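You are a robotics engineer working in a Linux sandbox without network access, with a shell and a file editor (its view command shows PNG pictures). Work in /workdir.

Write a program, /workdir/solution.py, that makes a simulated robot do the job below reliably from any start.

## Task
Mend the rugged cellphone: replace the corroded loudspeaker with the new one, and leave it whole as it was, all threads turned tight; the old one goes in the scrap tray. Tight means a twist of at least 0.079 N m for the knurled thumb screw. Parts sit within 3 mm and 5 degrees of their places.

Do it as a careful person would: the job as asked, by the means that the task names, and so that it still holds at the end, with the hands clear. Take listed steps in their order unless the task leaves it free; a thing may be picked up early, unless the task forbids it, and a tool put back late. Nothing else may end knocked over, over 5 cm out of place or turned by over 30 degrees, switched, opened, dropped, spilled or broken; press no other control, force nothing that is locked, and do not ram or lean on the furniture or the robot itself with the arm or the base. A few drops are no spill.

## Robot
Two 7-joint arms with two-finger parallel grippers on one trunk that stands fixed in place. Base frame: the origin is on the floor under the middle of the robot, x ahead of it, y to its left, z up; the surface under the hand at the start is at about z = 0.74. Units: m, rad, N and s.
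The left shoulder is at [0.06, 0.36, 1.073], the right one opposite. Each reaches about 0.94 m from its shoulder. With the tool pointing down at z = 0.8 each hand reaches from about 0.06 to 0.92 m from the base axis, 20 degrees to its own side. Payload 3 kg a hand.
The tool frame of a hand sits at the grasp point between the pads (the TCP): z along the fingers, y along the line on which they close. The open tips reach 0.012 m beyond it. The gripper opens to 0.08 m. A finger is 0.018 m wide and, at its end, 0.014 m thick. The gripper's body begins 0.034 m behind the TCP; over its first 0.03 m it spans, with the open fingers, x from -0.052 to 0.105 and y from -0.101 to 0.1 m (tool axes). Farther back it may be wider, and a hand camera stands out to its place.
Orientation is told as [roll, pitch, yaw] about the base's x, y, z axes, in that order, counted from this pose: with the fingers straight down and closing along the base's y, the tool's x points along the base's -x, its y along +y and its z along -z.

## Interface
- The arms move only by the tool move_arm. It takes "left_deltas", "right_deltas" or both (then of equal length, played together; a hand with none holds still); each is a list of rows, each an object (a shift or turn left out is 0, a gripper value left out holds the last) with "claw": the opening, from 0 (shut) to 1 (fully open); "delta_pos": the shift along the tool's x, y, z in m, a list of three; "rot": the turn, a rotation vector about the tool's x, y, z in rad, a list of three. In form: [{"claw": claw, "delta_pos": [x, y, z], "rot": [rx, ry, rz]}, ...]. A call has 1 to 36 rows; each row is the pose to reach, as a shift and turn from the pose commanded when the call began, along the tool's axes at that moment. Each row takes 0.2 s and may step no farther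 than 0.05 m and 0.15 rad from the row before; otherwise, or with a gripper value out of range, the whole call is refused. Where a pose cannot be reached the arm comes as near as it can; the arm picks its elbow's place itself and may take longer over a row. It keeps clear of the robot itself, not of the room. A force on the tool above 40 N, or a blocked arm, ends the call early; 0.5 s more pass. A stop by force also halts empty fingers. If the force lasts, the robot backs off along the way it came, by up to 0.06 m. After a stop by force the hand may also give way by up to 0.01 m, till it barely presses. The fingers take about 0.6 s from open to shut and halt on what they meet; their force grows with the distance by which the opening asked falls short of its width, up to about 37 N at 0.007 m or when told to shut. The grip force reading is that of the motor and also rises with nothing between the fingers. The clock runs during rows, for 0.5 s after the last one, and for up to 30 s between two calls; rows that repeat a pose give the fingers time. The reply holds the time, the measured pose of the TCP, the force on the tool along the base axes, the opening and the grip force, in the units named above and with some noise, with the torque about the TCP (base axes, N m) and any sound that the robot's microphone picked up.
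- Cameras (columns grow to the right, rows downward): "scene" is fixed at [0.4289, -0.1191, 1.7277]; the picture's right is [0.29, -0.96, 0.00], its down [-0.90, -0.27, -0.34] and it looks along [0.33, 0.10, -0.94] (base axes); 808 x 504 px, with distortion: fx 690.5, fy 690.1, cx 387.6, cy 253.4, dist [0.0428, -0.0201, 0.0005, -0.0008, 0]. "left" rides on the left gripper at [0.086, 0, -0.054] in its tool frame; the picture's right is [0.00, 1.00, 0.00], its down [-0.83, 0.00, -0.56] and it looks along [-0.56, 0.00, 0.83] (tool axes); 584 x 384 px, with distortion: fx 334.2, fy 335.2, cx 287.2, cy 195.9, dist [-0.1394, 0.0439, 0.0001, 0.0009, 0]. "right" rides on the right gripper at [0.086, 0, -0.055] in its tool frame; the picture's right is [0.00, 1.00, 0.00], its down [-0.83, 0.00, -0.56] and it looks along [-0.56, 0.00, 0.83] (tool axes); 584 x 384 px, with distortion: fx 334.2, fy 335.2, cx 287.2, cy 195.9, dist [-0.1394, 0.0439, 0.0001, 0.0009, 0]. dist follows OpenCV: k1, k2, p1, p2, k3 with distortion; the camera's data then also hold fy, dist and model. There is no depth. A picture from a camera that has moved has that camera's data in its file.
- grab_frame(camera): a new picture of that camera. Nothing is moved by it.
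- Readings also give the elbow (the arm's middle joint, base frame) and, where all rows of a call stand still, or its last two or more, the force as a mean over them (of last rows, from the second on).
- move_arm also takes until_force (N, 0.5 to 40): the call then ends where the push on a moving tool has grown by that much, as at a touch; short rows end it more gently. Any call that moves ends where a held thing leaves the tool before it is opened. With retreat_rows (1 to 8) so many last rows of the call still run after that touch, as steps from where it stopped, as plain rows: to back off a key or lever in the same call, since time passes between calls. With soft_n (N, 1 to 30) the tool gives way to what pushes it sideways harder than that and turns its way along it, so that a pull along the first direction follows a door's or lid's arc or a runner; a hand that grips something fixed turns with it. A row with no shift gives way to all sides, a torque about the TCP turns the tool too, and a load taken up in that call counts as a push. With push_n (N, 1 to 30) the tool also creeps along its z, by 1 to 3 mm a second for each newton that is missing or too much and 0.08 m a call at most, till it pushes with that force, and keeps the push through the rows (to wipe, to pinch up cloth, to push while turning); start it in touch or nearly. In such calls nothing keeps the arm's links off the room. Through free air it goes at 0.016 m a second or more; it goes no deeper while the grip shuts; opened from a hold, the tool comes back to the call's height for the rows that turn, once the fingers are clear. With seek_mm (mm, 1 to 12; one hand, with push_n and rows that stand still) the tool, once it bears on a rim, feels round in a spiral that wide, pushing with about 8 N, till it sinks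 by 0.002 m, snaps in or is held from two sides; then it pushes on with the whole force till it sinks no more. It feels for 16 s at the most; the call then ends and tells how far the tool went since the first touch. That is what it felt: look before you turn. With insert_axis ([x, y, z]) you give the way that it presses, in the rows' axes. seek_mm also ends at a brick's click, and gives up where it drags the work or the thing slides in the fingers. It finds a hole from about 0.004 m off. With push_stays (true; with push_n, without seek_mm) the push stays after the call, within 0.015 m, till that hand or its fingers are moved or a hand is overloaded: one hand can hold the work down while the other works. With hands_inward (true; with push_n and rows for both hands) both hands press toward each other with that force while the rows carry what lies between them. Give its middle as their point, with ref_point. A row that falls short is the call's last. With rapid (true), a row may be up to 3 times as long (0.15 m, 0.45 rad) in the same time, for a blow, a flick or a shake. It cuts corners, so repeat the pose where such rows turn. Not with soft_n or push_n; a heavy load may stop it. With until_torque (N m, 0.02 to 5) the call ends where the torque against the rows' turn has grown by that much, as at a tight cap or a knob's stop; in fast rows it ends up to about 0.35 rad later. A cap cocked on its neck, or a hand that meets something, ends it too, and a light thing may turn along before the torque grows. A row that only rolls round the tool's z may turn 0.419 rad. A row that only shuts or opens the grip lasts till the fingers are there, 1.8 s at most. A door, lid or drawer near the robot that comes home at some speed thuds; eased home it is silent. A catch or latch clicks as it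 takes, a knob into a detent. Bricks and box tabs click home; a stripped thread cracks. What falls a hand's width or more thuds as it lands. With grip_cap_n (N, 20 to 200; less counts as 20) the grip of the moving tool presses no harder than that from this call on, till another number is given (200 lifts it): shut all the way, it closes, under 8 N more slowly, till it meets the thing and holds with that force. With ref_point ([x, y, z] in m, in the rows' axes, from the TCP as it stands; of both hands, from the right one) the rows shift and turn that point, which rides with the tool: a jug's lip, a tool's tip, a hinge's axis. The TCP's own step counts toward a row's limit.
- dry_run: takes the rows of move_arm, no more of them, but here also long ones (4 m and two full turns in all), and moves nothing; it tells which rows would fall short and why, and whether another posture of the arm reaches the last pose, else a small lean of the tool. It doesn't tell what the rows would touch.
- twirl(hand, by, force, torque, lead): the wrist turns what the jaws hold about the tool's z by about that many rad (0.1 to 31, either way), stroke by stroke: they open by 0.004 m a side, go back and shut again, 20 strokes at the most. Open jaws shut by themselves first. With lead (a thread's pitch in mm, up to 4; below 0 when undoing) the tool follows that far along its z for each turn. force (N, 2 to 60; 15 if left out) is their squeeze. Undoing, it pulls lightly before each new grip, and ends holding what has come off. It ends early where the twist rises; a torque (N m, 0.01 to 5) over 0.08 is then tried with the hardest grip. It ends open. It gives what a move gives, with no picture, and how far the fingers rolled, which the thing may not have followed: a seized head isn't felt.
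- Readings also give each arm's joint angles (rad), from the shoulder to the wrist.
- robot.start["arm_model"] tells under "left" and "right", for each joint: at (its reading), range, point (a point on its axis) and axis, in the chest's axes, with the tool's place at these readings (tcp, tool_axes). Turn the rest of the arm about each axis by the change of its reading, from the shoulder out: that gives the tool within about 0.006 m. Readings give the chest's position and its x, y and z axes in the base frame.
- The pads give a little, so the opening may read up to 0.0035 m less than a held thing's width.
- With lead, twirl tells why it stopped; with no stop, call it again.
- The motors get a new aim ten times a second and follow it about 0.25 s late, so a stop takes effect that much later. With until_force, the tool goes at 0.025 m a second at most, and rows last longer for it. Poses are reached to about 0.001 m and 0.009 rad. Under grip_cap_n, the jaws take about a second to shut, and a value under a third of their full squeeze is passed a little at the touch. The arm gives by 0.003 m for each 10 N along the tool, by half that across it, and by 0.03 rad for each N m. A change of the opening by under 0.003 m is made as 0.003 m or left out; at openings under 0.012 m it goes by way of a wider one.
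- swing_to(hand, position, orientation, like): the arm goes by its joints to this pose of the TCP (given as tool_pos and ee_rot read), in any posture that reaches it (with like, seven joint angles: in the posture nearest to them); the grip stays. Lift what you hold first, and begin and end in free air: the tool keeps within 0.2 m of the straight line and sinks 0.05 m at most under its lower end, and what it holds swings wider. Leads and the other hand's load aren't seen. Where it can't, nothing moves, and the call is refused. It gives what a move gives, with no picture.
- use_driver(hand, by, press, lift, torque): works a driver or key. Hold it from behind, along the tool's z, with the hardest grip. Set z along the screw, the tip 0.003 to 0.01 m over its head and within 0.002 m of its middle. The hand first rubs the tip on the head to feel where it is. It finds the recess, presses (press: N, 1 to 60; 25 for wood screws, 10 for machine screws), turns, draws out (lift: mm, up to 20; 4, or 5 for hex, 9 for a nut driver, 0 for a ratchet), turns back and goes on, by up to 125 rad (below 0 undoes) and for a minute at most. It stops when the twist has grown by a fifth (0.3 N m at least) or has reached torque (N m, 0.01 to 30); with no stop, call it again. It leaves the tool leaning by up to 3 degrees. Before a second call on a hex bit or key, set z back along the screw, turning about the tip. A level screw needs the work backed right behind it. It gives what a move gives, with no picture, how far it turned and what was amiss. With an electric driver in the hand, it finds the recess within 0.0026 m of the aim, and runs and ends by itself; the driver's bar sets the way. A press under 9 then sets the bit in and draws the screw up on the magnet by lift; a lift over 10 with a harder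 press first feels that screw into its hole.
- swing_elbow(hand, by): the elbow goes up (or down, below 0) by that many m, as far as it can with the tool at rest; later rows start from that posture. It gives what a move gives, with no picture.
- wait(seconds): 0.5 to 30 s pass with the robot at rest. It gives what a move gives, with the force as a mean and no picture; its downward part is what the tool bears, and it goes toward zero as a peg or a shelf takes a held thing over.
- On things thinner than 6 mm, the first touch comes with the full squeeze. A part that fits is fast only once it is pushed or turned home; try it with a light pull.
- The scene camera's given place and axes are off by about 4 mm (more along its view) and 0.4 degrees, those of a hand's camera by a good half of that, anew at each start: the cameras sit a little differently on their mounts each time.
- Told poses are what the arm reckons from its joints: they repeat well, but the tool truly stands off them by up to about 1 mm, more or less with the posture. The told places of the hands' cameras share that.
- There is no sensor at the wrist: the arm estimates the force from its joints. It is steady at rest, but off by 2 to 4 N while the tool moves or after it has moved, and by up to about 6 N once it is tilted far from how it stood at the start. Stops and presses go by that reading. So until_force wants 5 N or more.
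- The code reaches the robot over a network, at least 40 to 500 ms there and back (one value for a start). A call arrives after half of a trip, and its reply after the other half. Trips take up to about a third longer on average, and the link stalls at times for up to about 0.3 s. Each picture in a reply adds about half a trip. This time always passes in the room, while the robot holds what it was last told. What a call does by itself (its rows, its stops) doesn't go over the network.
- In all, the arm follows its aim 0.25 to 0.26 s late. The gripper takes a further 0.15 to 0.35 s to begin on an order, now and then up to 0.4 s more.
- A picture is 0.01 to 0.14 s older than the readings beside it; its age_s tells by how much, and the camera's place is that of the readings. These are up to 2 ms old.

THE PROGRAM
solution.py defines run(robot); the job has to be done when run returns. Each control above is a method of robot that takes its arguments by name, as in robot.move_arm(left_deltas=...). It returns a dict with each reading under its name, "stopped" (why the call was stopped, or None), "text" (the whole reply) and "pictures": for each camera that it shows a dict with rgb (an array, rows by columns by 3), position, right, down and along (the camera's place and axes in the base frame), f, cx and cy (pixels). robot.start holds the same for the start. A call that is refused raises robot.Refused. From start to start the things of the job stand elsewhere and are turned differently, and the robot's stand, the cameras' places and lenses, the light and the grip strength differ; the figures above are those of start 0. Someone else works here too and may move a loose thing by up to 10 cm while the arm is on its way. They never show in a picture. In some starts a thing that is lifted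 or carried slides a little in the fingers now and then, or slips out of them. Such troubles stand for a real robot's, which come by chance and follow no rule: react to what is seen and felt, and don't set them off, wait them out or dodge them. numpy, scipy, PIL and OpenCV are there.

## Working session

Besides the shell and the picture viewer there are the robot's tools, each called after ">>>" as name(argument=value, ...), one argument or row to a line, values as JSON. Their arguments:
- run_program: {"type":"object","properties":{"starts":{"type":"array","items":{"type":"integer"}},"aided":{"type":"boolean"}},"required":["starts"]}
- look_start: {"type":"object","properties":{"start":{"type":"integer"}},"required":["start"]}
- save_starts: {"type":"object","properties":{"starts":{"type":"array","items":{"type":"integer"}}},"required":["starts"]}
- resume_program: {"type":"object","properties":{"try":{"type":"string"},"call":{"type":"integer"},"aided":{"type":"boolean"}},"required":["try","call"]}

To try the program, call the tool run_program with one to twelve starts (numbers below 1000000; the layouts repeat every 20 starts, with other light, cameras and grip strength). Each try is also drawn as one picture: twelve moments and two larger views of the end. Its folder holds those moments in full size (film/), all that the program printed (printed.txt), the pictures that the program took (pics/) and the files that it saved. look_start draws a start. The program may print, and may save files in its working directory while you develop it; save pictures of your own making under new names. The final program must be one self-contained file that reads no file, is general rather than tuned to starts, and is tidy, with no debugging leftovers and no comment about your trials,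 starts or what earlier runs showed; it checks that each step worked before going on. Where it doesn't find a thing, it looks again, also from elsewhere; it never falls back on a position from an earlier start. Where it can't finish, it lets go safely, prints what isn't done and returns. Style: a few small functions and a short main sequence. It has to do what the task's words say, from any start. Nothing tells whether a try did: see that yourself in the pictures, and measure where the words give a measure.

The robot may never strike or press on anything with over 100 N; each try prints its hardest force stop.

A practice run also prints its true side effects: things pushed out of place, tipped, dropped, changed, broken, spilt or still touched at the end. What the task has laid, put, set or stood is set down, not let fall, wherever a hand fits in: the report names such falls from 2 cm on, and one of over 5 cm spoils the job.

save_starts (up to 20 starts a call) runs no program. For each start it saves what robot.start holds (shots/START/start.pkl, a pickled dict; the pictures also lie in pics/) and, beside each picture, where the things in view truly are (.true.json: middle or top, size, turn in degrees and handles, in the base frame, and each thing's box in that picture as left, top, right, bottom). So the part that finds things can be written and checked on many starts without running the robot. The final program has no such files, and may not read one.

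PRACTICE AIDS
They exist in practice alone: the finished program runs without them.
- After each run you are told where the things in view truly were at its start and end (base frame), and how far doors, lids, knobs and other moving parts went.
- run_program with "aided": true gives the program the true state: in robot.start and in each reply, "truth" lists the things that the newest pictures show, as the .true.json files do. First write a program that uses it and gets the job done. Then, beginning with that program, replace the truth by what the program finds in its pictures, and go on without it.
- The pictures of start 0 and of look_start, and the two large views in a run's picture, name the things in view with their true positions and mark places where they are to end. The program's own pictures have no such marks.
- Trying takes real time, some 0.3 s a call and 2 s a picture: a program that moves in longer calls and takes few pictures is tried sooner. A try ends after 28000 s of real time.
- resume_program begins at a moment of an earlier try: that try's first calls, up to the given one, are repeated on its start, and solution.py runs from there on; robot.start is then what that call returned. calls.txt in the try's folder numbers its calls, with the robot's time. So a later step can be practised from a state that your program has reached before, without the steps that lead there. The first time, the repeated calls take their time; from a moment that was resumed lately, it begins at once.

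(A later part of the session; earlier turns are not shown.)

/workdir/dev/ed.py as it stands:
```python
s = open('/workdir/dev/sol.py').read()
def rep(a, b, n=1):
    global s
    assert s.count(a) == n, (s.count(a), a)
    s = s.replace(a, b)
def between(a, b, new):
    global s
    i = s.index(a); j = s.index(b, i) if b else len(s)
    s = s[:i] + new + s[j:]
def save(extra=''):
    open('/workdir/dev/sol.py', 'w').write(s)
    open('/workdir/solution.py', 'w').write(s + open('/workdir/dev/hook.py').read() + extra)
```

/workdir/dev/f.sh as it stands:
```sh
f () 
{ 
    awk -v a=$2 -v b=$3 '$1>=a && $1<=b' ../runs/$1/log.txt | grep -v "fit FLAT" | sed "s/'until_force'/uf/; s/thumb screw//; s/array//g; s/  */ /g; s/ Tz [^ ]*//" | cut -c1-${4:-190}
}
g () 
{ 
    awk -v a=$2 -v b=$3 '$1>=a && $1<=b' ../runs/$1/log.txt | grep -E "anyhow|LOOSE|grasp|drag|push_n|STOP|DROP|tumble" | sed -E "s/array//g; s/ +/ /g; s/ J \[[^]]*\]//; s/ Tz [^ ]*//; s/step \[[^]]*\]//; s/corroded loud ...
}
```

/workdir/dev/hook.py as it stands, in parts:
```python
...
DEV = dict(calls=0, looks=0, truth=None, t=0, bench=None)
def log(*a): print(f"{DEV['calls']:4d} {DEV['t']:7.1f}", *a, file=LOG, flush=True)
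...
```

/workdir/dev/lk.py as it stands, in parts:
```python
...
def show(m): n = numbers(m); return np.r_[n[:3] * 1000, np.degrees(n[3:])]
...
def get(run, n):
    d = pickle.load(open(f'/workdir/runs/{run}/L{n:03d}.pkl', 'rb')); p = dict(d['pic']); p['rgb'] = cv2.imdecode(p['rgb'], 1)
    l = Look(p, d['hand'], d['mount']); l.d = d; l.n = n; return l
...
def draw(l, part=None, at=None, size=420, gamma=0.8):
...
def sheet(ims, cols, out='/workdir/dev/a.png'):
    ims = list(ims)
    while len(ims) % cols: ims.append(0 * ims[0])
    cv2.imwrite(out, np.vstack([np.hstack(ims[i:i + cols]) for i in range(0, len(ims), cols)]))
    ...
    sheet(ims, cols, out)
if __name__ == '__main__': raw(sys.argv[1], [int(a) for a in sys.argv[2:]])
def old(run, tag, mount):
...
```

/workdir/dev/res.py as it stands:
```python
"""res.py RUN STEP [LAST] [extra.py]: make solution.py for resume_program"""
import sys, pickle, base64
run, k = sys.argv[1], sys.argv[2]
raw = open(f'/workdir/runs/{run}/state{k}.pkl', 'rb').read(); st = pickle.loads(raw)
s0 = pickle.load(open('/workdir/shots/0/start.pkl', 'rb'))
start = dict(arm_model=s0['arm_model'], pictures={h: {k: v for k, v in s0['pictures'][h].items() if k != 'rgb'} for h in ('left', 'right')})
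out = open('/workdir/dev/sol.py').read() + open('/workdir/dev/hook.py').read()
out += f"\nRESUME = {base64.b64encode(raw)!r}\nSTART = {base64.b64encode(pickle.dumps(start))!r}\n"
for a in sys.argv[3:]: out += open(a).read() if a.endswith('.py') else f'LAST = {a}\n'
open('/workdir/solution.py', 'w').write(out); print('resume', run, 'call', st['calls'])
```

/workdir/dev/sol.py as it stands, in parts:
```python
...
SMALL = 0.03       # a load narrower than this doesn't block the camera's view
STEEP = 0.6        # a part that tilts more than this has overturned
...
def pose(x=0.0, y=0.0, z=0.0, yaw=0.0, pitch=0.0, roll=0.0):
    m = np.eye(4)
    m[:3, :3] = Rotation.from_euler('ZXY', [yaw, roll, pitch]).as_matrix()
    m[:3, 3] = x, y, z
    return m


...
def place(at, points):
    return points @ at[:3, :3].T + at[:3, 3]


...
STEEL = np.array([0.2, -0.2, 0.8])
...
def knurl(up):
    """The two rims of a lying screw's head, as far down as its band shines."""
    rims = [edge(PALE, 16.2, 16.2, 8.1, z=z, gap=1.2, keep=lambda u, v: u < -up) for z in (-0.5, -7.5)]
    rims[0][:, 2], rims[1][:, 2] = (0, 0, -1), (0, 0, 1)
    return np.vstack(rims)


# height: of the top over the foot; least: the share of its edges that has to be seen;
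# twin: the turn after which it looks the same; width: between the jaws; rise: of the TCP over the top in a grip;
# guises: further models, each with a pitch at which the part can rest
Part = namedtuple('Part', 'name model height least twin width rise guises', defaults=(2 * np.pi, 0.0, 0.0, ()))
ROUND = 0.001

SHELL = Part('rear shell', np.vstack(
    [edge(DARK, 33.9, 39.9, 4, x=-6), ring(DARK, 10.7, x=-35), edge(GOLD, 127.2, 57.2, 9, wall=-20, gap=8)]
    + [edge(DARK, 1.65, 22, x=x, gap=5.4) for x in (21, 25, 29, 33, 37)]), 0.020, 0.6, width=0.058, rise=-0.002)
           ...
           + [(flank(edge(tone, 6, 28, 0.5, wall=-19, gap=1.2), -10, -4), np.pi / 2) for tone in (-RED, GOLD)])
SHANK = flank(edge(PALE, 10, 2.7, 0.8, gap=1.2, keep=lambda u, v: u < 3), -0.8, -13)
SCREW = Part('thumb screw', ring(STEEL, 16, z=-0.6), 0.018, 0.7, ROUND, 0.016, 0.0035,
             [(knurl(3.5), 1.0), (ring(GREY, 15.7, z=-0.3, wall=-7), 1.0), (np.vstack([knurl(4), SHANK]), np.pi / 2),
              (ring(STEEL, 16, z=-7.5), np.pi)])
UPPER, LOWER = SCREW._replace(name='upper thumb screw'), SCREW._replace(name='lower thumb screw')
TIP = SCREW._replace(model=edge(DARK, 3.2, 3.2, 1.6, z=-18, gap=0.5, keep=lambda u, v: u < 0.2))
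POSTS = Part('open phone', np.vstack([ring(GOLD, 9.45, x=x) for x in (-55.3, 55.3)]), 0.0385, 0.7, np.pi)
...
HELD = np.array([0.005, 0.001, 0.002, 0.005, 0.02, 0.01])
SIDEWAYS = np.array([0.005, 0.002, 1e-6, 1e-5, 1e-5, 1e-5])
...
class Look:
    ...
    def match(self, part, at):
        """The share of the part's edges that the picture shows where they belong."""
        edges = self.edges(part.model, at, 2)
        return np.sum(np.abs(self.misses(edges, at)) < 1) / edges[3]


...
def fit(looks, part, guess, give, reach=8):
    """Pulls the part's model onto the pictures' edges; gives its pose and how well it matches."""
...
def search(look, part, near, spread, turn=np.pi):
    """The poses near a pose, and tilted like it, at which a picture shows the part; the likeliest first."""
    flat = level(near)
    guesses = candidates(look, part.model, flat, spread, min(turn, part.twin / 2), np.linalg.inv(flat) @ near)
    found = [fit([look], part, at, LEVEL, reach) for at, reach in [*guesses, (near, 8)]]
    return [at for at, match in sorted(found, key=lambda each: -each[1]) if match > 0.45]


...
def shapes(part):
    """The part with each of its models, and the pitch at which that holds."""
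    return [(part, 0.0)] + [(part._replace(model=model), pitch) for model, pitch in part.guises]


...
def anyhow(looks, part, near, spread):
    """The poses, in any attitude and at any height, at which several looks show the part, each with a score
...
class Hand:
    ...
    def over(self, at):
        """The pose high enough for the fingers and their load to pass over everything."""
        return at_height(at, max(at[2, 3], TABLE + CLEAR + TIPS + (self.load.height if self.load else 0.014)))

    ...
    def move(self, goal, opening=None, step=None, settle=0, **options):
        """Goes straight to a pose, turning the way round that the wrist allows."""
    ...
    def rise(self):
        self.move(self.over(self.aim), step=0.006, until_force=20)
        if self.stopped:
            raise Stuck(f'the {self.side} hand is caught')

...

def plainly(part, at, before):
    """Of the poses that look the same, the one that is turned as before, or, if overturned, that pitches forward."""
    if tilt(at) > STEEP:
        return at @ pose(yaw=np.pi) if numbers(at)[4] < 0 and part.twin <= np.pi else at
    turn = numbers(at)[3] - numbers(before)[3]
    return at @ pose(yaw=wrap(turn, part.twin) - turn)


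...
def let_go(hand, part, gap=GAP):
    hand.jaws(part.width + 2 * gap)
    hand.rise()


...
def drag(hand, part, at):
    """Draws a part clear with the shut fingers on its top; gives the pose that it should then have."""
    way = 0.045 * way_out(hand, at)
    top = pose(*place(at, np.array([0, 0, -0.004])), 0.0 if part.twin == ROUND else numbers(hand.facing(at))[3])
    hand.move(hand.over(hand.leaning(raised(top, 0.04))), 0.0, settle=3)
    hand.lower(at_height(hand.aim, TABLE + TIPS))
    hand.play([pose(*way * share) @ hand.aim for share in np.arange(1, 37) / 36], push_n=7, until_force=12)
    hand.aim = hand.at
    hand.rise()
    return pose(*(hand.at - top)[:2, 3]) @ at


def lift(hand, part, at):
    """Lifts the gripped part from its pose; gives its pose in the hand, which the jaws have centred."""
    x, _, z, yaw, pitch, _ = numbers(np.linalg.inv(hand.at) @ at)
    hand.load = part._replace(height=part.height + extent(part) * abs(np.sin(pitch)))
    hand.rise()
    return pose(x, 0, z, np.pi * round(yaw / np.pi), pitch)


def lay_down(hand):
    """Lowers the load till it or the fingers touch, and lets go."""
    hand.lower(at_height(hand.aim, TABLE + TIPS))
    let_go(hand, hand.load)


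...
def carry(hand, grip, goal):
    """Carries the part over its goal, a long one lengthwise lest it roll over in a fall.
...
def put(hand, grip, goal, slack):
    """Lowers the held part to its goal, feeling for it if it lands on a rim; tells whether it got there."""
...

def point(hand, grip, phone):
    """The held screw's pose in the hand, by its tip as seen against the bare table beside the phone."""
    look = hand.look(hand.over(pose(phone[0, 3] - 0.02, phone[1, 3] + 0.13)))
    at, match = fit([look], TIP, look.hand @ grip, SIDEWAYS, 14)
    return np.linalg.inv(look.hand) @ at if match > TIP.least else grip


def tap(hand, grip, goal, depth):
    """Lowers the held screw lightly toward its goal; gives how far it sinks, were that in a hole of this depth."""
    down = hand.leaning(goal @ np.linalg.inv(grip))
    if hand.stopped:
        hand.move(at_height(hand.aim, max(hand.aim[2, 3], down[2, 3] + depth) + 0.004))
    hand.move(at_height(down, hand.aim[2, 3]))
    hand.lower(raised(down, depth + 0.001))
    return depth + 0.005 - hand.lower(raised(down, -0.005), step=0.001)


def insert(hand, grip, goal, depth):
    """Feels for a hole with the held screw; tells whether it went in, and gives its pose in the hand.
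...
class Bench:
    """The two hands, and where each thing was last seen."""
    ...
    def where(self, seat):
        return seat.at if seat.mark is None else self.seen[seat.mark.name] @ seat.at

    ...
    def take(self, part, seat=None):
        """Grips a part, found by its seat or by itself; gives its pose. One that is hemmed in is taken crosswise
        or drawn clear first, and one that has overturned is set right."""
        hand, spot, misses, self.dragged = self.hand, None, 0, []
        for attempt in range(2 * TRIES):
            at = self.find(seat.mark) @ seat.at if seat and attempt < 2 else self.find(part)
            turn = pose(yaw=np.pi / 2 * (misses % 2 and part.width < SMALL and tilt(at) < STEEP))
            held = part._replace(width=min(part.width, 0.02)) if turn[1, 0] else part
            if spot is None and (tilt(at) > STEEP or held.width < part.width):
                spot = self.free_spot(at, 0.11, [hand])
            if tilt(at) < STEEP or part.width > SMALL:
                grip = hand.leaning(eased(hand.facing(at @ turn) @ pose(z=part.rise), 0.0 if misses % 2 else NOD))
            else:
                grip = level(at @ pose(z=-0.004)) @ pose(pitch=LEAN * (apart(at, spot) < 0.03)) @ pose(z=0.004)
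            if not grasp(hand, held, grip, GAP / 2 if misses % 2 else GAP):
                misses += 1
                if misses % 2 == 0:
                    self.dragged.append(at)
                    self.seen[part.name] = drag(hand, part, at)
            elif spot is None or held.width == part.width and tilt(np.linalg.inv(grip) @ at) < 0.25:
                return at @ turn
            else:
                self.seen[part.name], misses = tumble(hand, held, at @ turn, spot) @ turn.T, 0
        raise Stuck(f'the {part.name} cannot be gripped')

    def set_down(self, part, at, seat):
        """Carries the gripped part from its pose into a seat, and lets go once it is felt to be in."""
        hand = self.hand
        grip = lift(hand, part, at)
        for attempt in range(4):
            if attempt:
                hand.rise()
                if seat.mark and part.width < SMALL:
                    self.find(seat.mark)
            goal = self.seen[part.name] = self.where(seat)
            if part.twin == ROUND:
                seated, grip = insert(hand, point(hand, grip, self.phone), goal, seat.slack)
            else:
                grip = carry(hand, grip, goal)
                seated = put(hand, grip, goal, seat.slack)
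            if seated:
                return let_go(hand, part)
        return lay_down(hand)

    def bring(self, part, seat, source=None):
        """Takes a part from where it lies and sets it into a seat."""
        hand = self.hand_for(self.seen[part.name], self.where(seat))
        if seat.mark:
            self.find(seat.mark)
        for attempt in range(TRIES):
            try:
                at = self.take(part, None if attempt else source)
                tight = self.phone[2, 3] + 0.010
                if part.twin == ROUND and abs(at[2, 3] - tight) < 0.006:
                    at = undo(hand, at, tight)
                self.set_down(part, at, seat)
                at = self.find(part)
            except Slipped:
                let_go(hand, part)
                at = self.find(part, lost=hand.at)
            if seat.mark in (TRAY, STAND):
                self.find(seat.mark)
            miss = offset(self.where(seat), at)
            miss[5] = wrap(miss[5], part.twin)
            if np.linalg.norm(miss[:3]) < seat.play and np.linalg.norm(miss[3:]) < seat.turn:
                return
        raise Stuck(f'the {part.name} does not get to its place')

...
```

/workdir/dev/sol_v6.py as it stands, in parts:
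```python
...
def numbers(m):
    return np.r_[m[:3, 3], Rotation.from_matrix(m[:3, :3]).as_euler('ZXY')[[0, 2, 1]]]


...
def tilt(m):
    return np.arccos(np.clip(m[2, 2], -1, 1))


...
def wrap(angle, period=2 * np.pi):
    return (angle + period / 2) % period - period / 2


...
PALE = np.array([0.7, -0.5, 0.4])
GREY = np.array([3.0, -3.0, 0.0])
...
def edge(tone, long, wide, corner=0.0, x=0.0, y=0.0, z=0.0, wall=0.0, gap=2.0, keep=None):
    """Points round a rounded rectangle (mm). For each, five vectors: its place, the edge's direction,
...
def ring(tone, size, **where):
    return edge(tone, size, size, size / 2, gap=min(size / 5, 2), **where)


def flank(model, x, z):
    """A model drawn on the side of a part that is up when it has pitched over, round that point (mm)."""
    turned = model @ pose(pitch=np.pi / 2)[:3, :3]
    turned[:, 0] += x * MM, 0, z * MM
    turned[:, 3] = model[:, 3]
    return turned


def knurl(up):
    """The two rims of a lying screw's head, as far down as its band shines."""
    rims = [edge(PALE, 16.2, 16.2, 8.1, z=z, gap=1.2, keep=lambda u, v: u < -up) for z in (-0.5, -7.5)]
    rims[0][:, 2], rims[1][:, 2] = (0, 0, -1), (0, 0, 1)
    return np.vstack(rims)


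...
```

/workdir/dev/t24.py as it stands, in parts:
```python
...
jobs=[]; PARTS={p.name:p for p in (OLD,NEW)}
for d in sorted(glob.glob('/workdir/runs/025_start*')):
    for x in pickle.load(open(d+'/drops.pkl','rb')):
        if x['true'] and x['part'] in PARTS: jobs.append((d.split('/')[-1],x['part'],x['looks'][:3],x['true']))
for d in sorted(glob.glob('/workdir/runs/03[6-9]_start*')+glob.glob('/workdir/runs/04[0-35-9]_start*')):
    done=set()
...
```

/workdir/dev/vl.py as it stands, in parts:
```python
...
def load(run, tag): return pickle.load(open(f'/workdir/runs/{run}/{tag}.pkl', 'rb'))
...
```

View /workdir/dev/a.png

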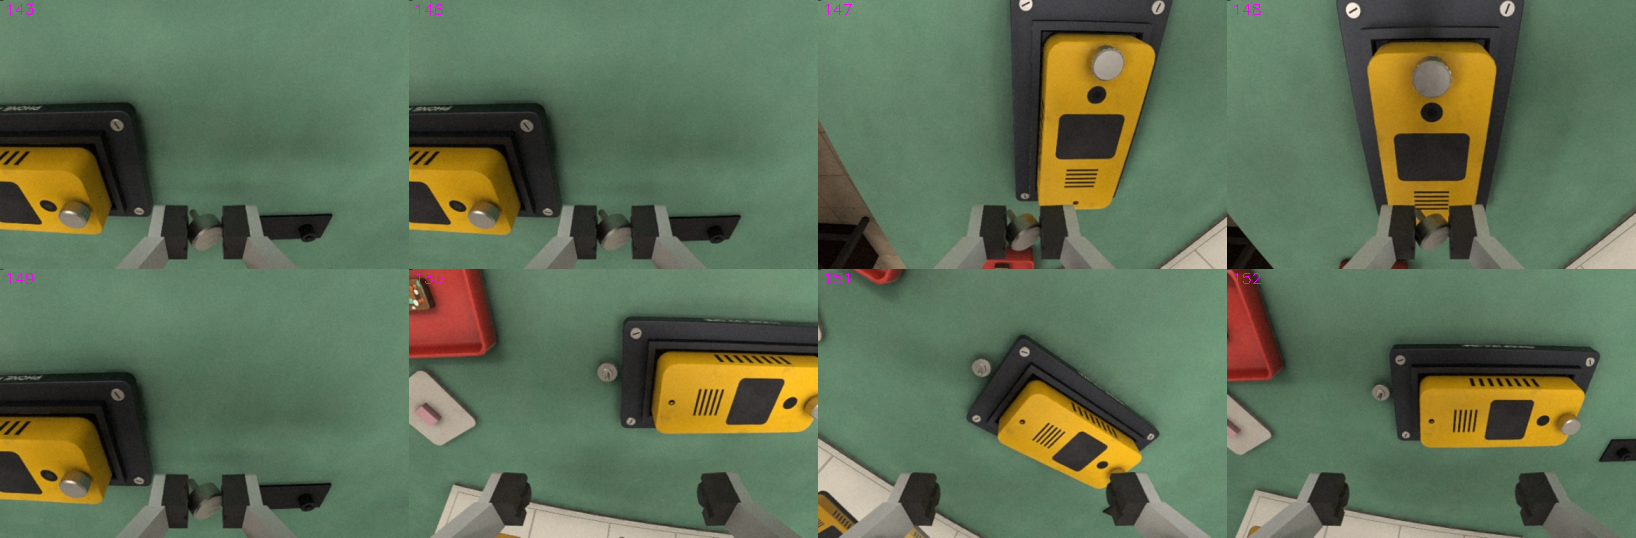

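```bash
cd /workdir/dev; python3 - <<'E'
from lk import *
import glob,re
looks=[get('056_start152',n) for n in (140,141,142)]
r=anyhow(looks,LOWER,pose(0.556,0.381),0.1)
for q,a in r[:12]: print(round(q,2),show(a),[round(np.mean([l.match(s,a) for l in looks]),2) for s,_ in shapes(SCREW)])
sh=shapes(SCREW); ims=[]
for q,a in r[:2]:
    s=max(sh,key=lambda s:np.mean([l.match(s[0],a) for l in looks]))[0]
    ims+=[draw(l,s,a,330) for l in looks]
sheet(ims,3)
n=0;low=[]
for f in glob.glob('/workdir/runs/0[45]*/log.txt'):
    for l in open(f):
        m=re.search(r'fit HELD (upper|lower) thumb screw \[\d+\] \[[^\]]*\] ([\d.]+) step \[([^\]]*)\]',l)
        if m:
            n+=1; st=[float(x) for x in m.group(3).split()]
            if float(m.group(2))<0.9 or abs(st[0])>2.2 or abs(st[1])>0.8: low.append((f.split('/')[-2],l.split()[0],m.group(2),st[:2]))
print(n); [print(x) for x in sorted(low)]
E
```

```text
1.16 [556.60 381.07 750.66 -89.10  57.30  -0.00] [np.float64(0.38), np.float64(0.32), np.float64(0.79), np.float64(0.3), np.float64(0.36)]
1.13 [556.86 381.15 750.20 -87.22  57.30   0.00] [np.float64(0.39), np.float64(0.32), np.float64(0.76), np.float64(0.38), np.float64(0.31)]
1.1 [556.75 380.97 751.05 -81.14  57.30  -0.00] [np.float64(0.39), np.float64(0.42), np.float64(0.74), np.float64(0.43), np.float64(0.38)]
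1.06 [552.72 385.10 751.47 160.63  57.30  -0.00] [np.float64(0.25), np.float64(0.09), np.float64(0.69), np.float64(0.1), np.float64(0.24)]
0.98 [554.23 385.45 747.66 174.69  57.30  -0.00] [np.float64(0.18), np.float64(0.07), np.float64(0.61), np.float64(0.09), np.float64(0.22)]
0.98 [ 555.47  383.37  746.30 -134.40   57.30   -0.00] [np.float64(0.19), np.float64(0.12), np.float64(0.61), np.float64(0.16), np.float64(0.15)]
0
```

View /workdir/dev/a.png

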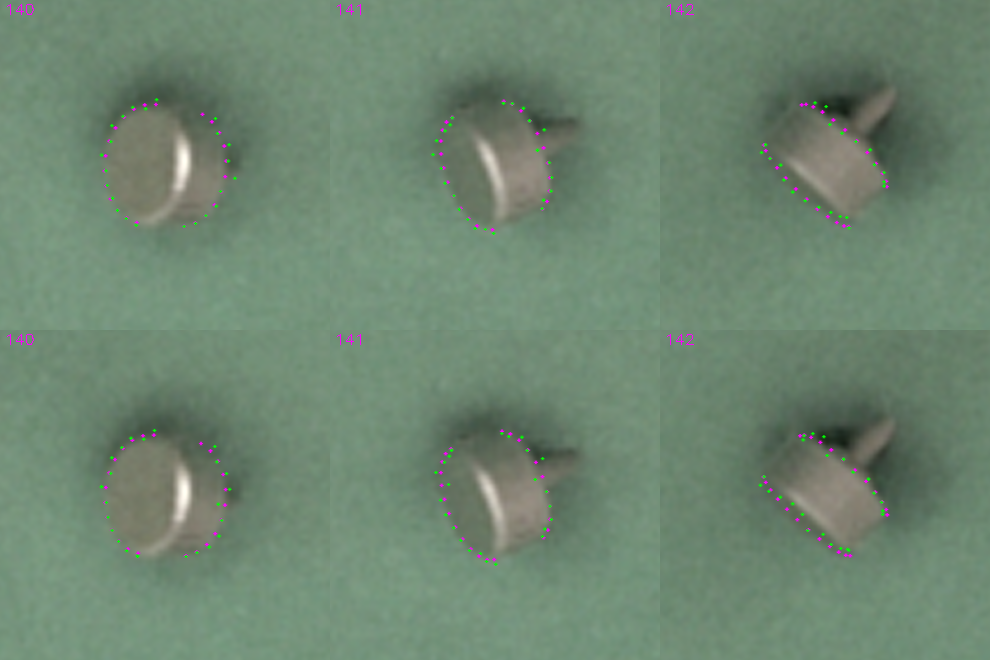

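```bash
cd /workdir/dev; python3 - <<'E'
import glob,re
n=0;low=[]
for f in glob.glob('/workdir/runs/0[345]*/log.txt'):
    if int(f.split('/')[-2][:3])<35: continue
    L=open(f).readlines()
    for i,l in enumerate(L):
        m=re.search(r'fit HELD thumb screw \[\d+\] \[[^\]]*\] ([\d.]+) step \[([^\]]*)\]',l)
        if m:
            n+=1; st=[float(x) for x in m.group(2).split()]
            res=next((re.search(r'put done.*taps \d+',x).group(0) for x in L[i:] if 'put done' in x),'')
            if float(m.group(1))<0.9 or abs(st[0])>2.2 or abs(st[1])>0.8: low.append((f.split('/')[-2],l.split()[0],m.group(1),st[:2],res))
print(n); [print(*x) for x in sorted(low)]
print('drags')
for f in sorted(glob.glob('/workdir/runs/0[345]*/log.txt')):
    if int(f.split('/')[-2][:3])<39: continue
    L=open(f).readlines(); out=[]
    for i,l in enumerate(L):
        if "'push_n': 7" in l:
            out.append(f"{float(l.split()[1])-float(L[i-1].split()[1]):.1f}{'S' if 'STOP' in l else ''}")
    if out: print(f.split('/')[-2],*out)
E
grep "'push_n': 7" ../runs/056_start152/log.txt | head -3 | cut -c150-520
```

```text
303
035_start81 93 1.0 [2.4, -0.0] put done True dz 0.8 taps 7
035_start82 107 0.9 [-0.4, -1.9] put done False dz 11.9 taps 8
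035_start82 257 0.7 [-2.9, -0.5] put done True dz -0.4 taps 1
035_start82 291 0.6 [-0.5, 1.1] put done True dz 0.8 taps 4
035_start82 295 0.6 [-2.7, 0.4] put done True dz 0.8 taps 4
035_start82 299 0.6 [-2.7, 0.4] put done True dz 0.8 taps 4
035_start82 303 0.6 [-1.6, 0.7] put done True dz 0.8 taps 4
035_start82 515 0.8 [0.2, 0.2] put done True dz 0.3 taps 1
035_start82 84 0.8 [-0.7, 1.9] put done False dz 12.2 taps 8
035_start82 88 0.7 [1.5, 1.2] put done False dz 12.2 taps 8
035_start82 92 0.7 [0.5, 2.0] put done False dz 12.2 taps 8
035_start82 96 0.9 [-0.1, 2.6] put done False dz 12.2 taps 8
037_start83 318 1.0 [0.7, -1.2] put done True dz -0.4 taps 1
049_start128 753 1.0 [0.3, -1.1] put done True dz -0.7 taps 2
056_start146 337 1.0 [0.4, -0.9] put done True dz -0.4 taps 2
056_start152 575 0.0 [-0.0, 0.0] put done False dz 0.9 taps 1
056_start152 585 0.7 [4.4, 1.0] put done False dz 3.9 taps 10
056_start152 631 0.8 [5.0, 1.6] put done True dz -1.3 taps 6
drags
039_start92 5.6 5.6 5.6 5.7
039_start93 5.8 5.8 5.9
039_start94 5.7 5.7 5.7 4.3S
039_start95 5.8 5.8 5.8 2.1S 2.9S 1.7S 5.8 5.9 5.8 5.9 5.8 5.8 5.8
039_start96 5.6
039_start97 5.9 5.9 6.0 5.9 4.5S 3.9S 5.9 5.9 5.9 5.9 5.9 5.9 5.9 5.9 4.0S
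039_start98 5.8 5.8
039_start99 5.7 5.1S
042_start96 1.8S 1.4S
043_start102 7.8 7.8
049_start122 1.2S
049_start123 7.8 7.8 7.9 4.0S 7.8 7.8
049_start125 7.8 4.5S 7.7 2.2S 7.8 7.7
049_start126 4.3S 7.9 7.9 1.9S 7.9 7.8
049_start128 7.7 7.8 1.9S
049_start129 7.8
049_start130 8.0S 7.8 7.8
052_start137 7.8
056_start152 1.4S 7.9S 1.5S 5.8S 1.5S 7.7S
.0 g 27.2 STOP 
0 g 26.6 STOP 
.0 g 26.2 STOP 
```

```bash
cd /workdir/dev; cat > t25.py <<'E'
from lk import *
import glob, re
from multiprocessing import Pool
import sol_v6
jobs=[]
for f in sorted(glob.glob('/workdir/runs/0[345]*/log.txt')):
    if int(f.split('/')[-2][:3])<36: continue
    L=open(f).readlines(); goal=None
    for l in L:
        m=re.search(r'tumbled .*screw .*-> \[([^\]]*)\]',l)
        if m: goal=[float(x) for x in m.group(1).split()]
        m=re.search(r'anyhow .*screw (\[[\d, ]*\]) \[\(([\d.]+), \(?(?:array\()?\[([^\]]*)\]',l)
        if m and goal:
            if abs(goal[4]-57.3)<1: jobs.append((f.split('/')[-2],eval(m.group(1)),goal,eval('['+m.group(3)+']')))
            goal=None
S=sol_v6.SCREW
def with_guises(g): return S._replace(guises=g+list(S.guises[2:]))
G=ring(GREY,15.7,z=-0.3,wall=-7)
END=flank(edge(PALE,10,2.7,0.8,gap=1.2,keep=lambda u,v:u<0),-0.8,-13)
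END2=flank(edge(GREY,10,2.7,0.8,gap=1.2,keep=lambda u,v:u<0),-0.8,-13)
V=[S, with_guises([(knurl(3.5),1.0),(np.vstack([G,END]),1.0)]), with_guises([(np.vstack([knurl(3.5),END]),1.0),(np.vstack([G,END2]),1.0)])]
def one(job):
    cv2.setNumThreads(1)
    run,ns,goal,got=job; looks=[get(run,n) for n in ns]
    out=f'{run[:3]}_{run[-3:]} run {np.degrees(wrap(np.radians(got[3]-goal[3]))):4.0f} p{got[4]:.0f}'
    for part in V:
        out+=' |'
        for d in ((0,0),(0.013,-0.007)):
            r=anyhow(looks,part,pose(goal[0]/1000+d[0],goal[1]/1000+d[1]),0.1)
            out+=f' {r[0][0]:.2f} {np.degrees(wrap(numbers(r[0][1])[3]-np.radians(goal[3]))):4.0f} p{np.degrees(tilt(r[0][1])):.0f}' if r else ' -'
    return out
if __name__=='__main__':
    print(len(jobs))
    for r in Pool(2).imap(one,jobs): print(r,flush=True)
E
OMP_NUM_THREADS=1 OPENBLAS_NUM_THREADS=1 timeout 570 python3 t25.py
```

```text
13
043_102 run   -4 p57 | 1.26   -4 p57 1.25   -4 p57 | 1.18   -1 p57 1.19   -1 p57 | 1.27   -1 p57 1.26   -1 p57
045_115 run   -7 p90 | 1.24   -7 p90 1.24   -7 p90 | 1.24   -7 p90 1.24   -7 p90 | 1.24   -7 p90 1.24   -7 p90
045_115 run    0 p57 | 1.14   -0 p57 1.14   -0 p57 | 1.02    1 p57 1.05    0 p57 | 1.11    2 p57 1.10    2 p57
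049_123 run    0 p90 | 1.25    0 p90 1.26    0 p90 | 1.25    0 p90 1.26    0 p90 | 1.25    0 p90 1.26    0 p90
049_123 run    1 p57 | 1.34    1 p57 1.34    1 p57 | 1.20    1 p57 1.20    1 p57 | 1.27    1 p57 1.28    1 p57
049_127 run    1 p57 | 1.23    1 p57 1.23    1 p57 | 1.17    1 p57 1.14    1 p57 | 1.19    1 p57 1.18    1 p57
049_127 run   -2 p57 | 1.33   -3 p57 1.30   -2 p57 | 1.17   -2 p57 1.16   -2 p57 | 1.21   -2 p57 1.21   -2 p57
049_128 run   -4 p57 | 1.27   -3 p57 1.29   -3 p57 | 1.22   -3 p57 1.21   -3 p57 | 1.22   -1 p57 1.21   -1 p57
049_128 run   -7 p57 | 1.20   -6 p57 1.20   -6 p57 | 1.13   -3 p57 1.17   -1 p57 | 1.22   -2 p57 1.23   -2 p57
049_130 run    6 p57 | 1.22    6 p57 1.22    6 p57 | 1.08    6 p57 1.09    6 p57 | 1.18    6 p57 1.15    6 p57
049_130 run   -3 p57 | 1.17   -2 p57 1.16   -6 p57 | 1.10   -4 p57 1.11   -4 p57 | 1.19   -4 p57 1.19   -4 p57
049_131 run    7 p57 | 1.22    7 p57 1.25    8 p57 | 1.10    6 p57 1.11    6 p57 | 1.23    8 p57 1.20    8 p57
056_152 run  -31 p57 | 1.14    8 p57 1.14   -1 p57 | 1.11    3 p57 1.09    3 p57 | 1.14    7 p57 1.15    4 p57
```

```bash
cd /workdir/dev; cat > t26.py <<'E'
from t25 import *
jobs=[]
for d in sorted(glob.glob('/workdir/runs/025_start*')):
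    for x in pickle.load(open(d+'/drops.pkl','rb')):
        if x['true'] and 'screw' in x['part']: jobs.append((d.split('/')[-1],x['looks'][:3],x['true']))
for d in sorted(glob.glob('/workdir/runs/03[6-9]_start*')+glob.glob('/workdir/runs/04[0-35-9]_start*')):
    done=set()
    for l in open(d+'/log.txt'):
        m=re.search(r'anyhow .*screw (\[[\d, ]*\]).* true (\[.*\])',l)
        if m and m.group(2) not in done: done.add(m.group(2)); jobs.append((d.split('/')[-1],eval(m.group(1)),eval(m.group(2))))
jobs=[j for j in jobs if 30<j[2][4]<75 and j[2][2]>700]
def lying(tone, u): return flank(edge(tone,10,2.7,0.8,gap=1.2,keep=lambda x,v:x<u),-0.8,-13)
V=[S, V[2], with_guises([(np.vstack([knurl(3.5),lying(PALE,3)]),1.0),(np.vstack([G,lying(GREY,3)]),1.0)])]
def one(job):
    cv2.setNumThreads(1)
    run,ns,tr=job; looks=[get(run,n) for n in ns]; tr=np.array(tr)
    out=f'{run[:3]}_{run[-3:]} t{tr[4]:3.0f} z{tr[2]:.0f}'
    for part in V:
        r=anyhow(looks,part,pose(tr[0]/1000-0.03,tr[1]/1000-0.02),0.1)
        c=lambda a: np.linalg.norm(place(a,np.array([0,0,-0.009]))*1000-tr[:3])
        out+=' | '+(f'{r[0][0]:.2f} t{np.degrees(tilt(r[0][1])):3.0f} y{np.degrees(numbers(r[0][1])[3]):4.0f} e{c(r[0][1]):3.0f} bad{sum(c(a)>12 for _,a in r)}' if r else '-'.ljust(26))
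    return out
if __name__=='__main__':
    print(len(jobs))
    for r in Pool(2).imap(one,jobs): print(r,flush=True)
E
OMP_NUM_THREADS=1 OPENBLAS_NUM_THREADS=1 timeout 570 python3 t26.py
```

```text
14
025_t65 t 57 z746 | 1.13 t 57 y -46 e  2 bad1 | 1.07 t 57 y -46 e  0 bad0 | 1.06 t 57 y -47 e  0 bad0
025_t75 t 43 z747 | 0.98 t180 y -20 e  6 bad1 | 0.98 t180 y -20 e  6 bad0 | 0.98 t180 y -20 e  6 bad0
025_t75 t 43 z747 | 0.84 t180 y -74 e  6 bad0 | 0.84 t180 y -74 e  6 bad0 | 0.84 t180 y -74 e  6 bad0
043_102 t 58 z746 | 1.26 t 57 y -96 e  1 bad0 | 1.26 t 57 y -93 e  1 bad0 | 1.20 t 57 y -94 e  1 bad0
045_115 t 58 z746 | 1.09 t 57 y -84 e  1 bad1 | 1.11 t 57 y -88 e  2 bad1 | 1.07 t 57 y -84 e  1 bad1
049_123 t 58 z746 | 1.33 t 57 y -84 e  1 bad0 | 1.29 t 57 y -84 e  1 bad0 | 1.24 t 57 y -84 e  1 bad0
049_127 t 58 z746 | 1.24 t 57 y -95 e  1 bad0 | 1.19 t 57 y -94 e  1 bad0 | 1.18 t 57 y -94 e  1 bad0
049_127 t 58 z746 | 1.30 t 57 y-100 e  1 bad2 | 1.21 t 57 y -99 e  1 bad2 | 1.15 t 57 y -99 e  1 bad2
049_128 t 62 z746 | 1.01 t 57 y  90 e  1 bad0 | 0.84 t 57 y  93 e  1 bad0 | 0.76 t 90 y  83 e  3 bad0
049_128 t 58 z746 | 1.30 t 57 y-104 e  1 bad0 | 1.23 t 57 y-102 e  1 bad0 | 1.17 t 57 y-100 e  1 bad0
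049_128 t 57 z746 | 1.19 t 57 y-112 e  1 bad2 | 1.22 t 57 y-106 e  0 bad2 | 1.17 t 57 y-105 e  0 bad2
049_130 t 58 z746 | 1.20 t 57 y -91 e  1 bad0 | 1.16 t 57 y -91 e  1 bad0 | 1.13 t 57 y -90 e  1 bad0
049_130 t 58 z746 | 1.20 t 57 y -95 e  1 bad0 | 1.16 t 57 y -95 e  1 bad0 | 1.15 t 57 y -95 e  1 bad0
049_131 t 58 z746 | 1.20 t 57 y -91 e  0 bad0 | 1.20 t 57 y -90 e  1 bad0 | 1.19 t 57 y -90 e  1 bad0
```

```bash
cd /workdir/dev; cp sol.py sol_v7.py; python3 - <<'E'
from ed import *
rep('''    return np.vstack(rims)

''', '''    return np.vstack(rims)


def shank(tone, end):
    """The outline of a lying screw's shank, from its tip to so far past its middle (mm)."""
    return flank(edge(tone, 10, 2.7, 0.8, gap=1.2, keep=lambda u, v: u < end), -0.8, -13)

''')
between("SHANK = flank(", "UPPER, LOWER =", '''SCREW = Part('thumb screw', ring(STEEL, 16, z=-0.6), 0.018, 0.7, ROUND, 0.016, 0.0035,
             [(np.vstack([knurl(3.5), shank(PALE, 0)]), 1.0),
              (np.vstack([ring(GREY, 15.7, z=-0.3, wall=-7), shank(GREY, 0)]), 1.0),
              (np.vstack([knurl(4), shank(PALE, 3)]), np.pi / 2), (ring(STEEL, 16, z=-7.5), np.pi)])
''')
rep('''    if tilt(at) > STEEP:
        return at @ pose(yaw=np.pi) if''', '''    if on_head(part, at):
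        return pose(*at[:3, 3], pitch=np.pi)
    if tilt(at) > STEEP:
        return at @ pose(yaw=np.pi) if''')
rep('''def plainly(part, at, before):''', '''def on_head(part, at):
    return part.twin == ROUND and tilt(at) > np.pi - STEEP


def plainly(part, at, before):''')
rep('''            turn = pose(yaw=np.pi / 2 * (misses % 2 and part.width < SMALL and tilt(at) < STEEP))
''', '''            crosswise = misses % 2 and part.width < SMALL and (tilt(at) < STEEP or on_head(part, at))
            turn = pose(yaw=np.pi / 2 * crosswise)
''')
rep("held = part._replace(width=min(part.width, 0.02)) if turn[1, 0] else part", "held = part._replace(width=min(part.width, 0.02)) if crosswise else part")
rep("push_n=7, until_force=12", "push_n=7, until_force=20")
between('def point(hand, grip, phone):', 'def tap(', '''def point(hand, grip, phone):
    """The held screw's pose in the hand, by its tip as seen against the bare table beside the phone,
    and whether the tip is plain to see there."""
    look = hand.look(hand.over(pose(phone[0, 3] - 0.02, phone[1, 3] + 0.13)))
    at, match = fit([look], TIP, look.hand @ grip, SIDEWAYS, 14)
    return np.linalg.inv(look.hand) @ at if match > TIP.least else grip, match > 0.85


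''')
between('        """Carries the gripped part from its pose into a seat', '    def bring(', '''        """Carries the gripped part from its pose into a seat, and lets go once it is felt to be in.
        A screw that has come up askew from the table is laid back."""
        hand = self.hand
        grip = lift(hand, part, at)
        for attempt in range(4):
            if attempt:
                hand.rise()
                if seat.mark and part.width < SMALL:
                    self.find(seat.mark)
            goal = self.seen[part.name] = self.where(seat)
            if part.twin == ROUND:
                grip, straight = point(hand, grip, self.phone)
                if not straight and tilt(at) > STEEP:
                    self.seen[part.name] = at
                    hand.move(hand.over(at @ np.linalg.inv(grip)))
                    break
                seated, grip = insert(hand, grip, goal, seat.slack)
            else:
                grip = carry(hand, grip, goal)
                seated = put(hand, grip, goal, seat.slack)
            if seated:
                return let_go(hand, part)
        return lay_down(hand)

''')
save()
E
awk 'length>120' sol.py
cat > x8.py <<'E'
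LOST=('lower thumb screw',556,381)
_find = Bench.find; ONCE=[1]
def find(self, part, lost=None):
    if part is LOWER and DEV.setdefault('first', 0) == 0: DEV['first'] = 1; self.seen[part.name] = pose(0.556, 0.381, 0.75, -1.5, 1.0)
    at = _find(self, part, lost)
    if part is LOWER and ONCE and tilt(at) > 0.6:
        ONCE.pop(); at = pose(0.5548, 0.3819, 0.7496, np.radians(-118.4), 1.0)
    return at
Bench.find = find
_take = Bench.take
Bench.take = lambda self, part, seat=None: _take(self, part, seat if seat and seat.mark is SHELL else None)
E
python3 res.py 056_start152 12 x8.py
```

```text
resume 056_start152 call 437
```

>>> resume_program(
  try="056_start152",
  call=557,
  aided=true,
)

```text
start 152: the program ran to its end; ended at 2074 s after 124 calls; force stops 0; side effects: none; picture: runs/057_start152/film.png
truly, at the start (base frame, m): new loudspeaker middle [0.694, -0.214, 0.755], turned -61.0 degrees; yellow rear shell middle [0.658, 0.06, 0.771], turned -90.0 degrees; knurled thumb screw middle [0.658, 0.115, 0.782], turned -90.0 degrees; knurled thumb screw middle [0.658, 0.005, 0.782], turned -90.0 degrees; scrap tray top [0.588, -0.18, 0.744], turned -90.0 degrees; rugged cellphone middle [0.658, 0.06, 0.766], turned -90.0 degrees; screw stand middle [0.738, 0.26, 0.746], turned -90.0 degrees; scrap tray middle [0.588, -0.18, 0.751], turned -90.0 degrees; spare part rest middle [0.694, -0.214, 0.746], turned -61.0 degrees
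truly, at the end (base frame, m): yellow rear shell middle [0.658, 0.06, 0.771], turned -91.0 degrees; knurled thumb screw middle [0.658, 0.115, 0.782], turned -156.0 degrees; knurled thumb screw middle [0.658, 0.005, 0.782], turned -42.0 degrees; corroded loudspeaker middle [0.588, -0.18, 0.747], turned 0.0 degrees; scrap tray top [0.588, -0.18, 0.744], turned -90.0 degrees; scrap tray middle [0.588, -0.18, 0.751], turned -90.0 degrees; spare part rest middle [0.694, -0.214, 0.746], turned -61.0 degrees; screw stand middle [0.737, 0.26, 0.746], turned -91.0 degrees
calls 561 looks 16 t 2073.4
```

```bash
cd /workdir/dev; . ./f.sh; python3 sm.py 057; grep -E "HELD|grasp|anyhow|tumbled|put done" ../runs/057_start152/log.txt | sed 's/array//g; s/  */ /g' | cut -c1-200
cat > x8.py <<'E'
LOST=('lower thumb screw',652,-40)
_find = Bench.find
def find(self, part, lost=None):
    if part is LOWER and DEV.setdefault('first', 0) == 0: DEV['first'] = 1; self.seen[part.name] = pose(0.652, -0.04, 0.74, 0, np.pi)
    return _find(self, part, lost)
Bench.find = find
_take = Bench.take
Bench.take = lambda self, part, seat=None: _take(self, part, seat if seat and seat.mark is SHELL else None)
E
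python3 res.py 056_start152 12 x8.py
```

```text
057_start152 g35 |12 any(z746,t58) tumble@463 any(z746,t58) ok0.1x2 t05 t1 t06 t03 t23 t1 t07 t11 t11 t11 t13 t14 t08 t13
 450 1653.0 anyhow lower thumb screw [3, 4, 5] [(1.12, ([556.4, 381.1, 750.2, -86.9, 57.3, 0.0])), (1.12, ([557.4, 381.0, 750.6, -81.2, 57.3, 0.0]))] true [555, 388, 746, -34.0, 58]
 457 1679.9 grasp ok lower thumb screw [ 556.4 384.9 751.4 -118.4 0.0 0.0] true [555, 388, 746, -34.0, 58]
 463 1700.3 tumbled lower thumb screw [ 554.8 381.9 749.6 -118.4 57.3 0.0] -> [ 550.8 273.9 750.0 -100.0 57.3 0.0]
 472 1714.4 anyhow lower thumb screw [7, 8, 9] [(1.28, ([552.4, 272.9, 750.7, -68.4, 57.3, 0.0])), (1.25, ([552.4, 272.9, 750.6, -68.3, 57.3, 0.0]))] true [549, 280, 746, -16.0, 58]
 476 1736.3 grasp ok lower thumb screw [552.3 273.0 750.9 -68.4 55.0 0.0] true [549, 280, 746, -16.0, 58]
 480 1745.6 fit HELD thumb screw [10] [643.0 188.9 808.4 -0.1 2.6 -0.0] 1.0 step [ 0.6 -0.3 0.0 -0.0 -0.0 -0.0] true [642, 190, 800, 34.0, 3]
 487 1760.8 put done True dz 0.1 taps 2 true [658, 5, 787, 35.0, 0]
 500 1781.0 grasp ok lower thumb screw [658.1 4.6 798.7 -0.3 -0.0 -0.0] true [658, 5, 787, 35.0, 0]
resume 056_start152 call 437
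```

>>> resume_program(
  try="056_start152",
  call=663,
  aided=true,
)

```text
start 152: the program ran to its end; ended at 2349 s after 149 calls; force stops 1, the hardest at 40 N; side effects: none; picture: runs/058_start152/film.png
truly, at the start (base frame, m): new loudspeaker middle [0.694, -0.214, 0.755], turned -61.0 degrees; yellow rear shell middle [0.658, 0.06, 0.771], turned -90.0 degrees; knurled thumb screw middle [0.658, 0.115, 0.782], turned -90.0 degrees; knurled thumb screw middle [0.658, 0.005, 0.782], turned -90.0 degrees; scrap tray top [0.588, -0.18, 0.744], turned -90.0 degrees; rugged cellphone middle [0.658, 0.06, 0.766], turned -90.0 degrees; screw stand middle [0.738, 0.26, 0.746], turned -90.0 degrees; scrap tray middle [0.588, -0.18, 0.751], turned -90.0 degrees; spare part rest middle [0.694, -0.214, 0.746], turned -61.0 degrees
truly, at the end (base frame, m): yellow rear shell middle [0.658, 0.06, 0.771], turned -91.0 degrees; knurled thumb screw middle [0.658, 0.115, 0.782], turned -156.0 degrees; knurled thumb screw middle [0.658, 0.005, 0.782], turned -132.0 degrees; corroded loudspeaker middle [0.588, -0.18, 0.747], turned 0.0 degrees; scrap tray top [0.588, -0.18, 0.744], turned -90.0 degrees; scrap tray middle [0.588, -0.18, 0.751], turned -90.0 degrees; spare part rest middle [0.694, -0.214, 0.746], turned -61.0 degrees; screw stand middle [0.737, 0.26, 0.746], turned -91.0 degrees
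calls 586 looks 24 t 2349.3
```

```bash
cd /workdir/dev; . ./f.sh; python3 sm.py 058; grep -E "HELD|grasp|anyhow|tumbled|put done|drag" ../runs/058_start152/log.txt | sed 's/array//g; s/  */ /g' | cut -c1-200; grep -B3 -A4 -E "above 40|40 N|[3-9][0-9]\.[0-9] *\] Tz" ../runs/058_start152/log.txt | sed "s/array//g; s/  */ /g; s/ J \[[^]]*\]//" | cut -c1-330 | head -20
```

```text
058_start152 g34 |12 any(z749,t180) NOGRIP@455 any(z749,t180) NOGRIP@465 drag@471 any(z748,t90) tumble@489 any(z746,t58) HELD@505:1.0[1.3,-0.1,0.0,-0.0,-0.0,-0.0] ok-0.3x2 t08 t07 t09 t09 t09 t19 t08 t02 t11 t08 t12 t13 t0 t16
 447 1839.4 anyhow lower thumb screw [3, 4, 5] [(1.26, ([ 652.4, -40.3, 739.6, -126.8, -180.0, 0.0])), (1.26, ([ 652.3, -40.3, 739.7, -108.0, -180.0, 0.0]))] true [652, -40, 749, -56.0, 180]
 455 1868.7 grasp NOGRIP lower thumb screw [652.4 -40.3 747.6 -0.0 0.0 0.0] true [652, -40, 749, -56.0, 180]
 461 1876.3 anyhow lower thumb screw [8, 9, 10] [(1.27, ([ 652.3, -40.4, 740.0, -111.6, -180.0, 0.0])), (1.25, ([ 652.3, -40.4, 740.0, -161.3, -180.0, -0.0]))] true [652, -40, 749, -56.0, 180]
 465 1898.2 grasp NOGRIP lower thumb screw [652.3 -40.4 748.0 -0.0 0.0 0.0] true [652, -40, 749, -56.0, 180]
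 471 1919.5 drag [652.3 -40.4 740.0 -0.0 180.0 0.0] [669.1 -79.8 740.0 -0.0 180.0 0.0] true [654, -58, 748, 37.0, 90]
 477 1927.4 anyhow lower thumb screw [12, 13, 14] [(1.28, ([648.3, -51.9, 747.5, 126.8, 90.0, 0.0])), (1.28, ([648.4, -51.9, 747.3, 126.9, 90.0, 0.0]))] true [654, -58, 748, 37.0, 90]
 482 1953.5 grasp ok lower thumb screw [650.7 -55.1 751.5 126.8 0.0 0.0] true [653, -58, 748, 37.0, 90]
 489 1980.5 tumbled lower thumb screw [648.3 -51.9 747.5 126.8 90.0 0.0] -> [ 548.4 235.7 750.0 -104.3 57.3 0.0]
 497 1994.7 anyhow lower thumb screw [15, 16, 17] [(1.25, ([ 548.4, 235.9, 750.7, -103.9, 57.3, 0.0])), (1.22, ([ 548.5, 235.8, 750.5, -103.0, 57.3, 0.0]))] true [550, 243, 746, -174.0, 58]
 501 2016.6 grasp ok lower thumb screw [ 548.4 236.0 750.8 -103.9 55.0 0.0] true [550, 243, 746, -174.0, 58]
 505 2026.8 fit HELD thumb screw [18] [644.3 188.8 808.7 -0.1 2.2 -0.3] 1.0 step [ 1.3 -0.1 0.0 -0.0 -0.0 -0.0] true [643, 190, 800, -57.0, 3]
 512 2042.1 put done True dz -0.3 taps 2 true [658, 5, 787, -56.0, 0]
 525 2062.1 grasp ok lower thumb screw [658.0 4.3 798.7 -0.3 0.0 -0.0] true [658, 5, 787, -56.0, 0]
 466 1900.5 move_ l 8 [555.3 -39.9 989.0 0.0 0.1 -0.1] F [ 0.8 -0.7 -1.9] Tz 0.16 w 0.0795 g 0.0 
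 468 1903.5 move_ l 9 [652.7 -40.1 808.1 -0.1 -0.2 0.0] F [ 0.8 -0.1 -2.8] Tz -0.16 w 0.0 g 26.6 
 469 1908.7 move_ l 25 {'until_force': 6} [653.1 -40.3 770.2 -0.1 -0.1 0.0] F [ 0.2 1.3 -2.5] Tz 0.01 w 0.0 g 26.3 STOP 
 470 1916.5 move_ l 36 {'push_n': 7, 'until_force': 20} [669.2 -79.9 752.5 -0.1 -0.1 0.0] F [ 2.1 1.4 -2.8] Tz 0.03 w 0.001 g 2.5 STOP ['stops so far: 1, the hardest at 40 N', 'stopped in row 36 (left hand): the force on the tool passed its limit at 40 N (the readings are from after the stop); the commanded pose is now the me']
 471 1919.5 move_ l 10 {'until_force': 20} [669.1 -79.8 806.7 -0.1 -0.1 0.0] F [ 2.0 0.9 -2.7] Tz 0.07 w 0.0 g 0.1 
 471 1919.5 drag [652.3 -40.4 740.0 -0.0 180.0 0.0] [669.1 -79.8 740.0 -0.0 180.0 0.0] true [654, -58, 748, 37.0, 90]
 472 1921.9 move_ l 8 [638.5 -93.5 869.7 34.4 0.0 0.0] F [ 1.9 0.9 -2.2] Tz 0.06 w 0.0795 g 0.0 
 474 1924.6 move_ l 8 [634.3 -80.1 870.0 0.1 0.2 0.1] F [ 1.3 -1.0 -2.1] Tz -0.11 w 0.0795 g 0.0 
--
 484 1962.7 move_ l 25 [ 587.3 130.0 824.4 -152.7 -20.2 -0.1] F [ 1.2 -0.7 -4.1] Tz -0.12 w 0.0145 g 33.9 
 485 1966.8 move_ l 17 [ 550.2 241.4 827.8 -104.3 -32.4 -0.2] F [ 0.4 1.3 -2.8] Tz 0.0 w 0.0145 g 34.1 
 486 1972.6 move_ l 25 {'until_force': 6} [ 550.3 241.5 778.0 -104.3 -32.5 -0.2] F [ 0.0 2.1 -1.6] Tz 0.02 w 0.0145 g 33.8 
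 487 1976.1 move_ l 13 {'until_force': 6} [ 549.9 241.4 755.5 -104.3 -32.4 -0.2] F [ 0.1 1.1 -0.5] Tz -0.14 w 0.0145 g 33.4 STOP ['stops so far: 1, the hardest at 40 N']
 488 1977.7 move_ l 1 [ 549.9 241.3 755.5 -104.3 -32.4 -0.2] F [ 0.2 1.1 -1.3] Tz -0.14 w 0.0295 g 0.2 
 489 1980.5 move_ l 9 {'until_force': 20} [ 550.0 241.7 806.8 -104.3 -32.4 -0.2] F [ 0.0 0.7 -4.1] Tz -0.11 w 0.0295 g 0.2 
 489 1980.5 tumbled lower thumb screw [648.3 -51.9 747.5 126.8 90.0 0.0] -> [ 548.4 235.7 750.0 -104.3 57.3 0.0]
 490 1982.2 swing l 0 {'by': 0.2} [ 550.1 241.3 806.9 -104.4 -32.5 -0.2] F [ 0.3 0.9 -3.1] Tz -0.24 w 0.0295 g 0.1 ['left hand out of reach, approached as far as the arm can: row 1']
--
 505 2026.8 insert grip [ 6.0 -0.1 -3.5 0.0 2.3 -0.0] goal [658.4 4.5 795.2 -0.0 -0.0 -0.0]
 506 2032.5 move_ l 23 [652.3 8.2 812.0 0.1 -2.0 0.1] F [ 1.1 0.7 -2.7] Tz -0.11 w 0.0147 g 34.0 
```

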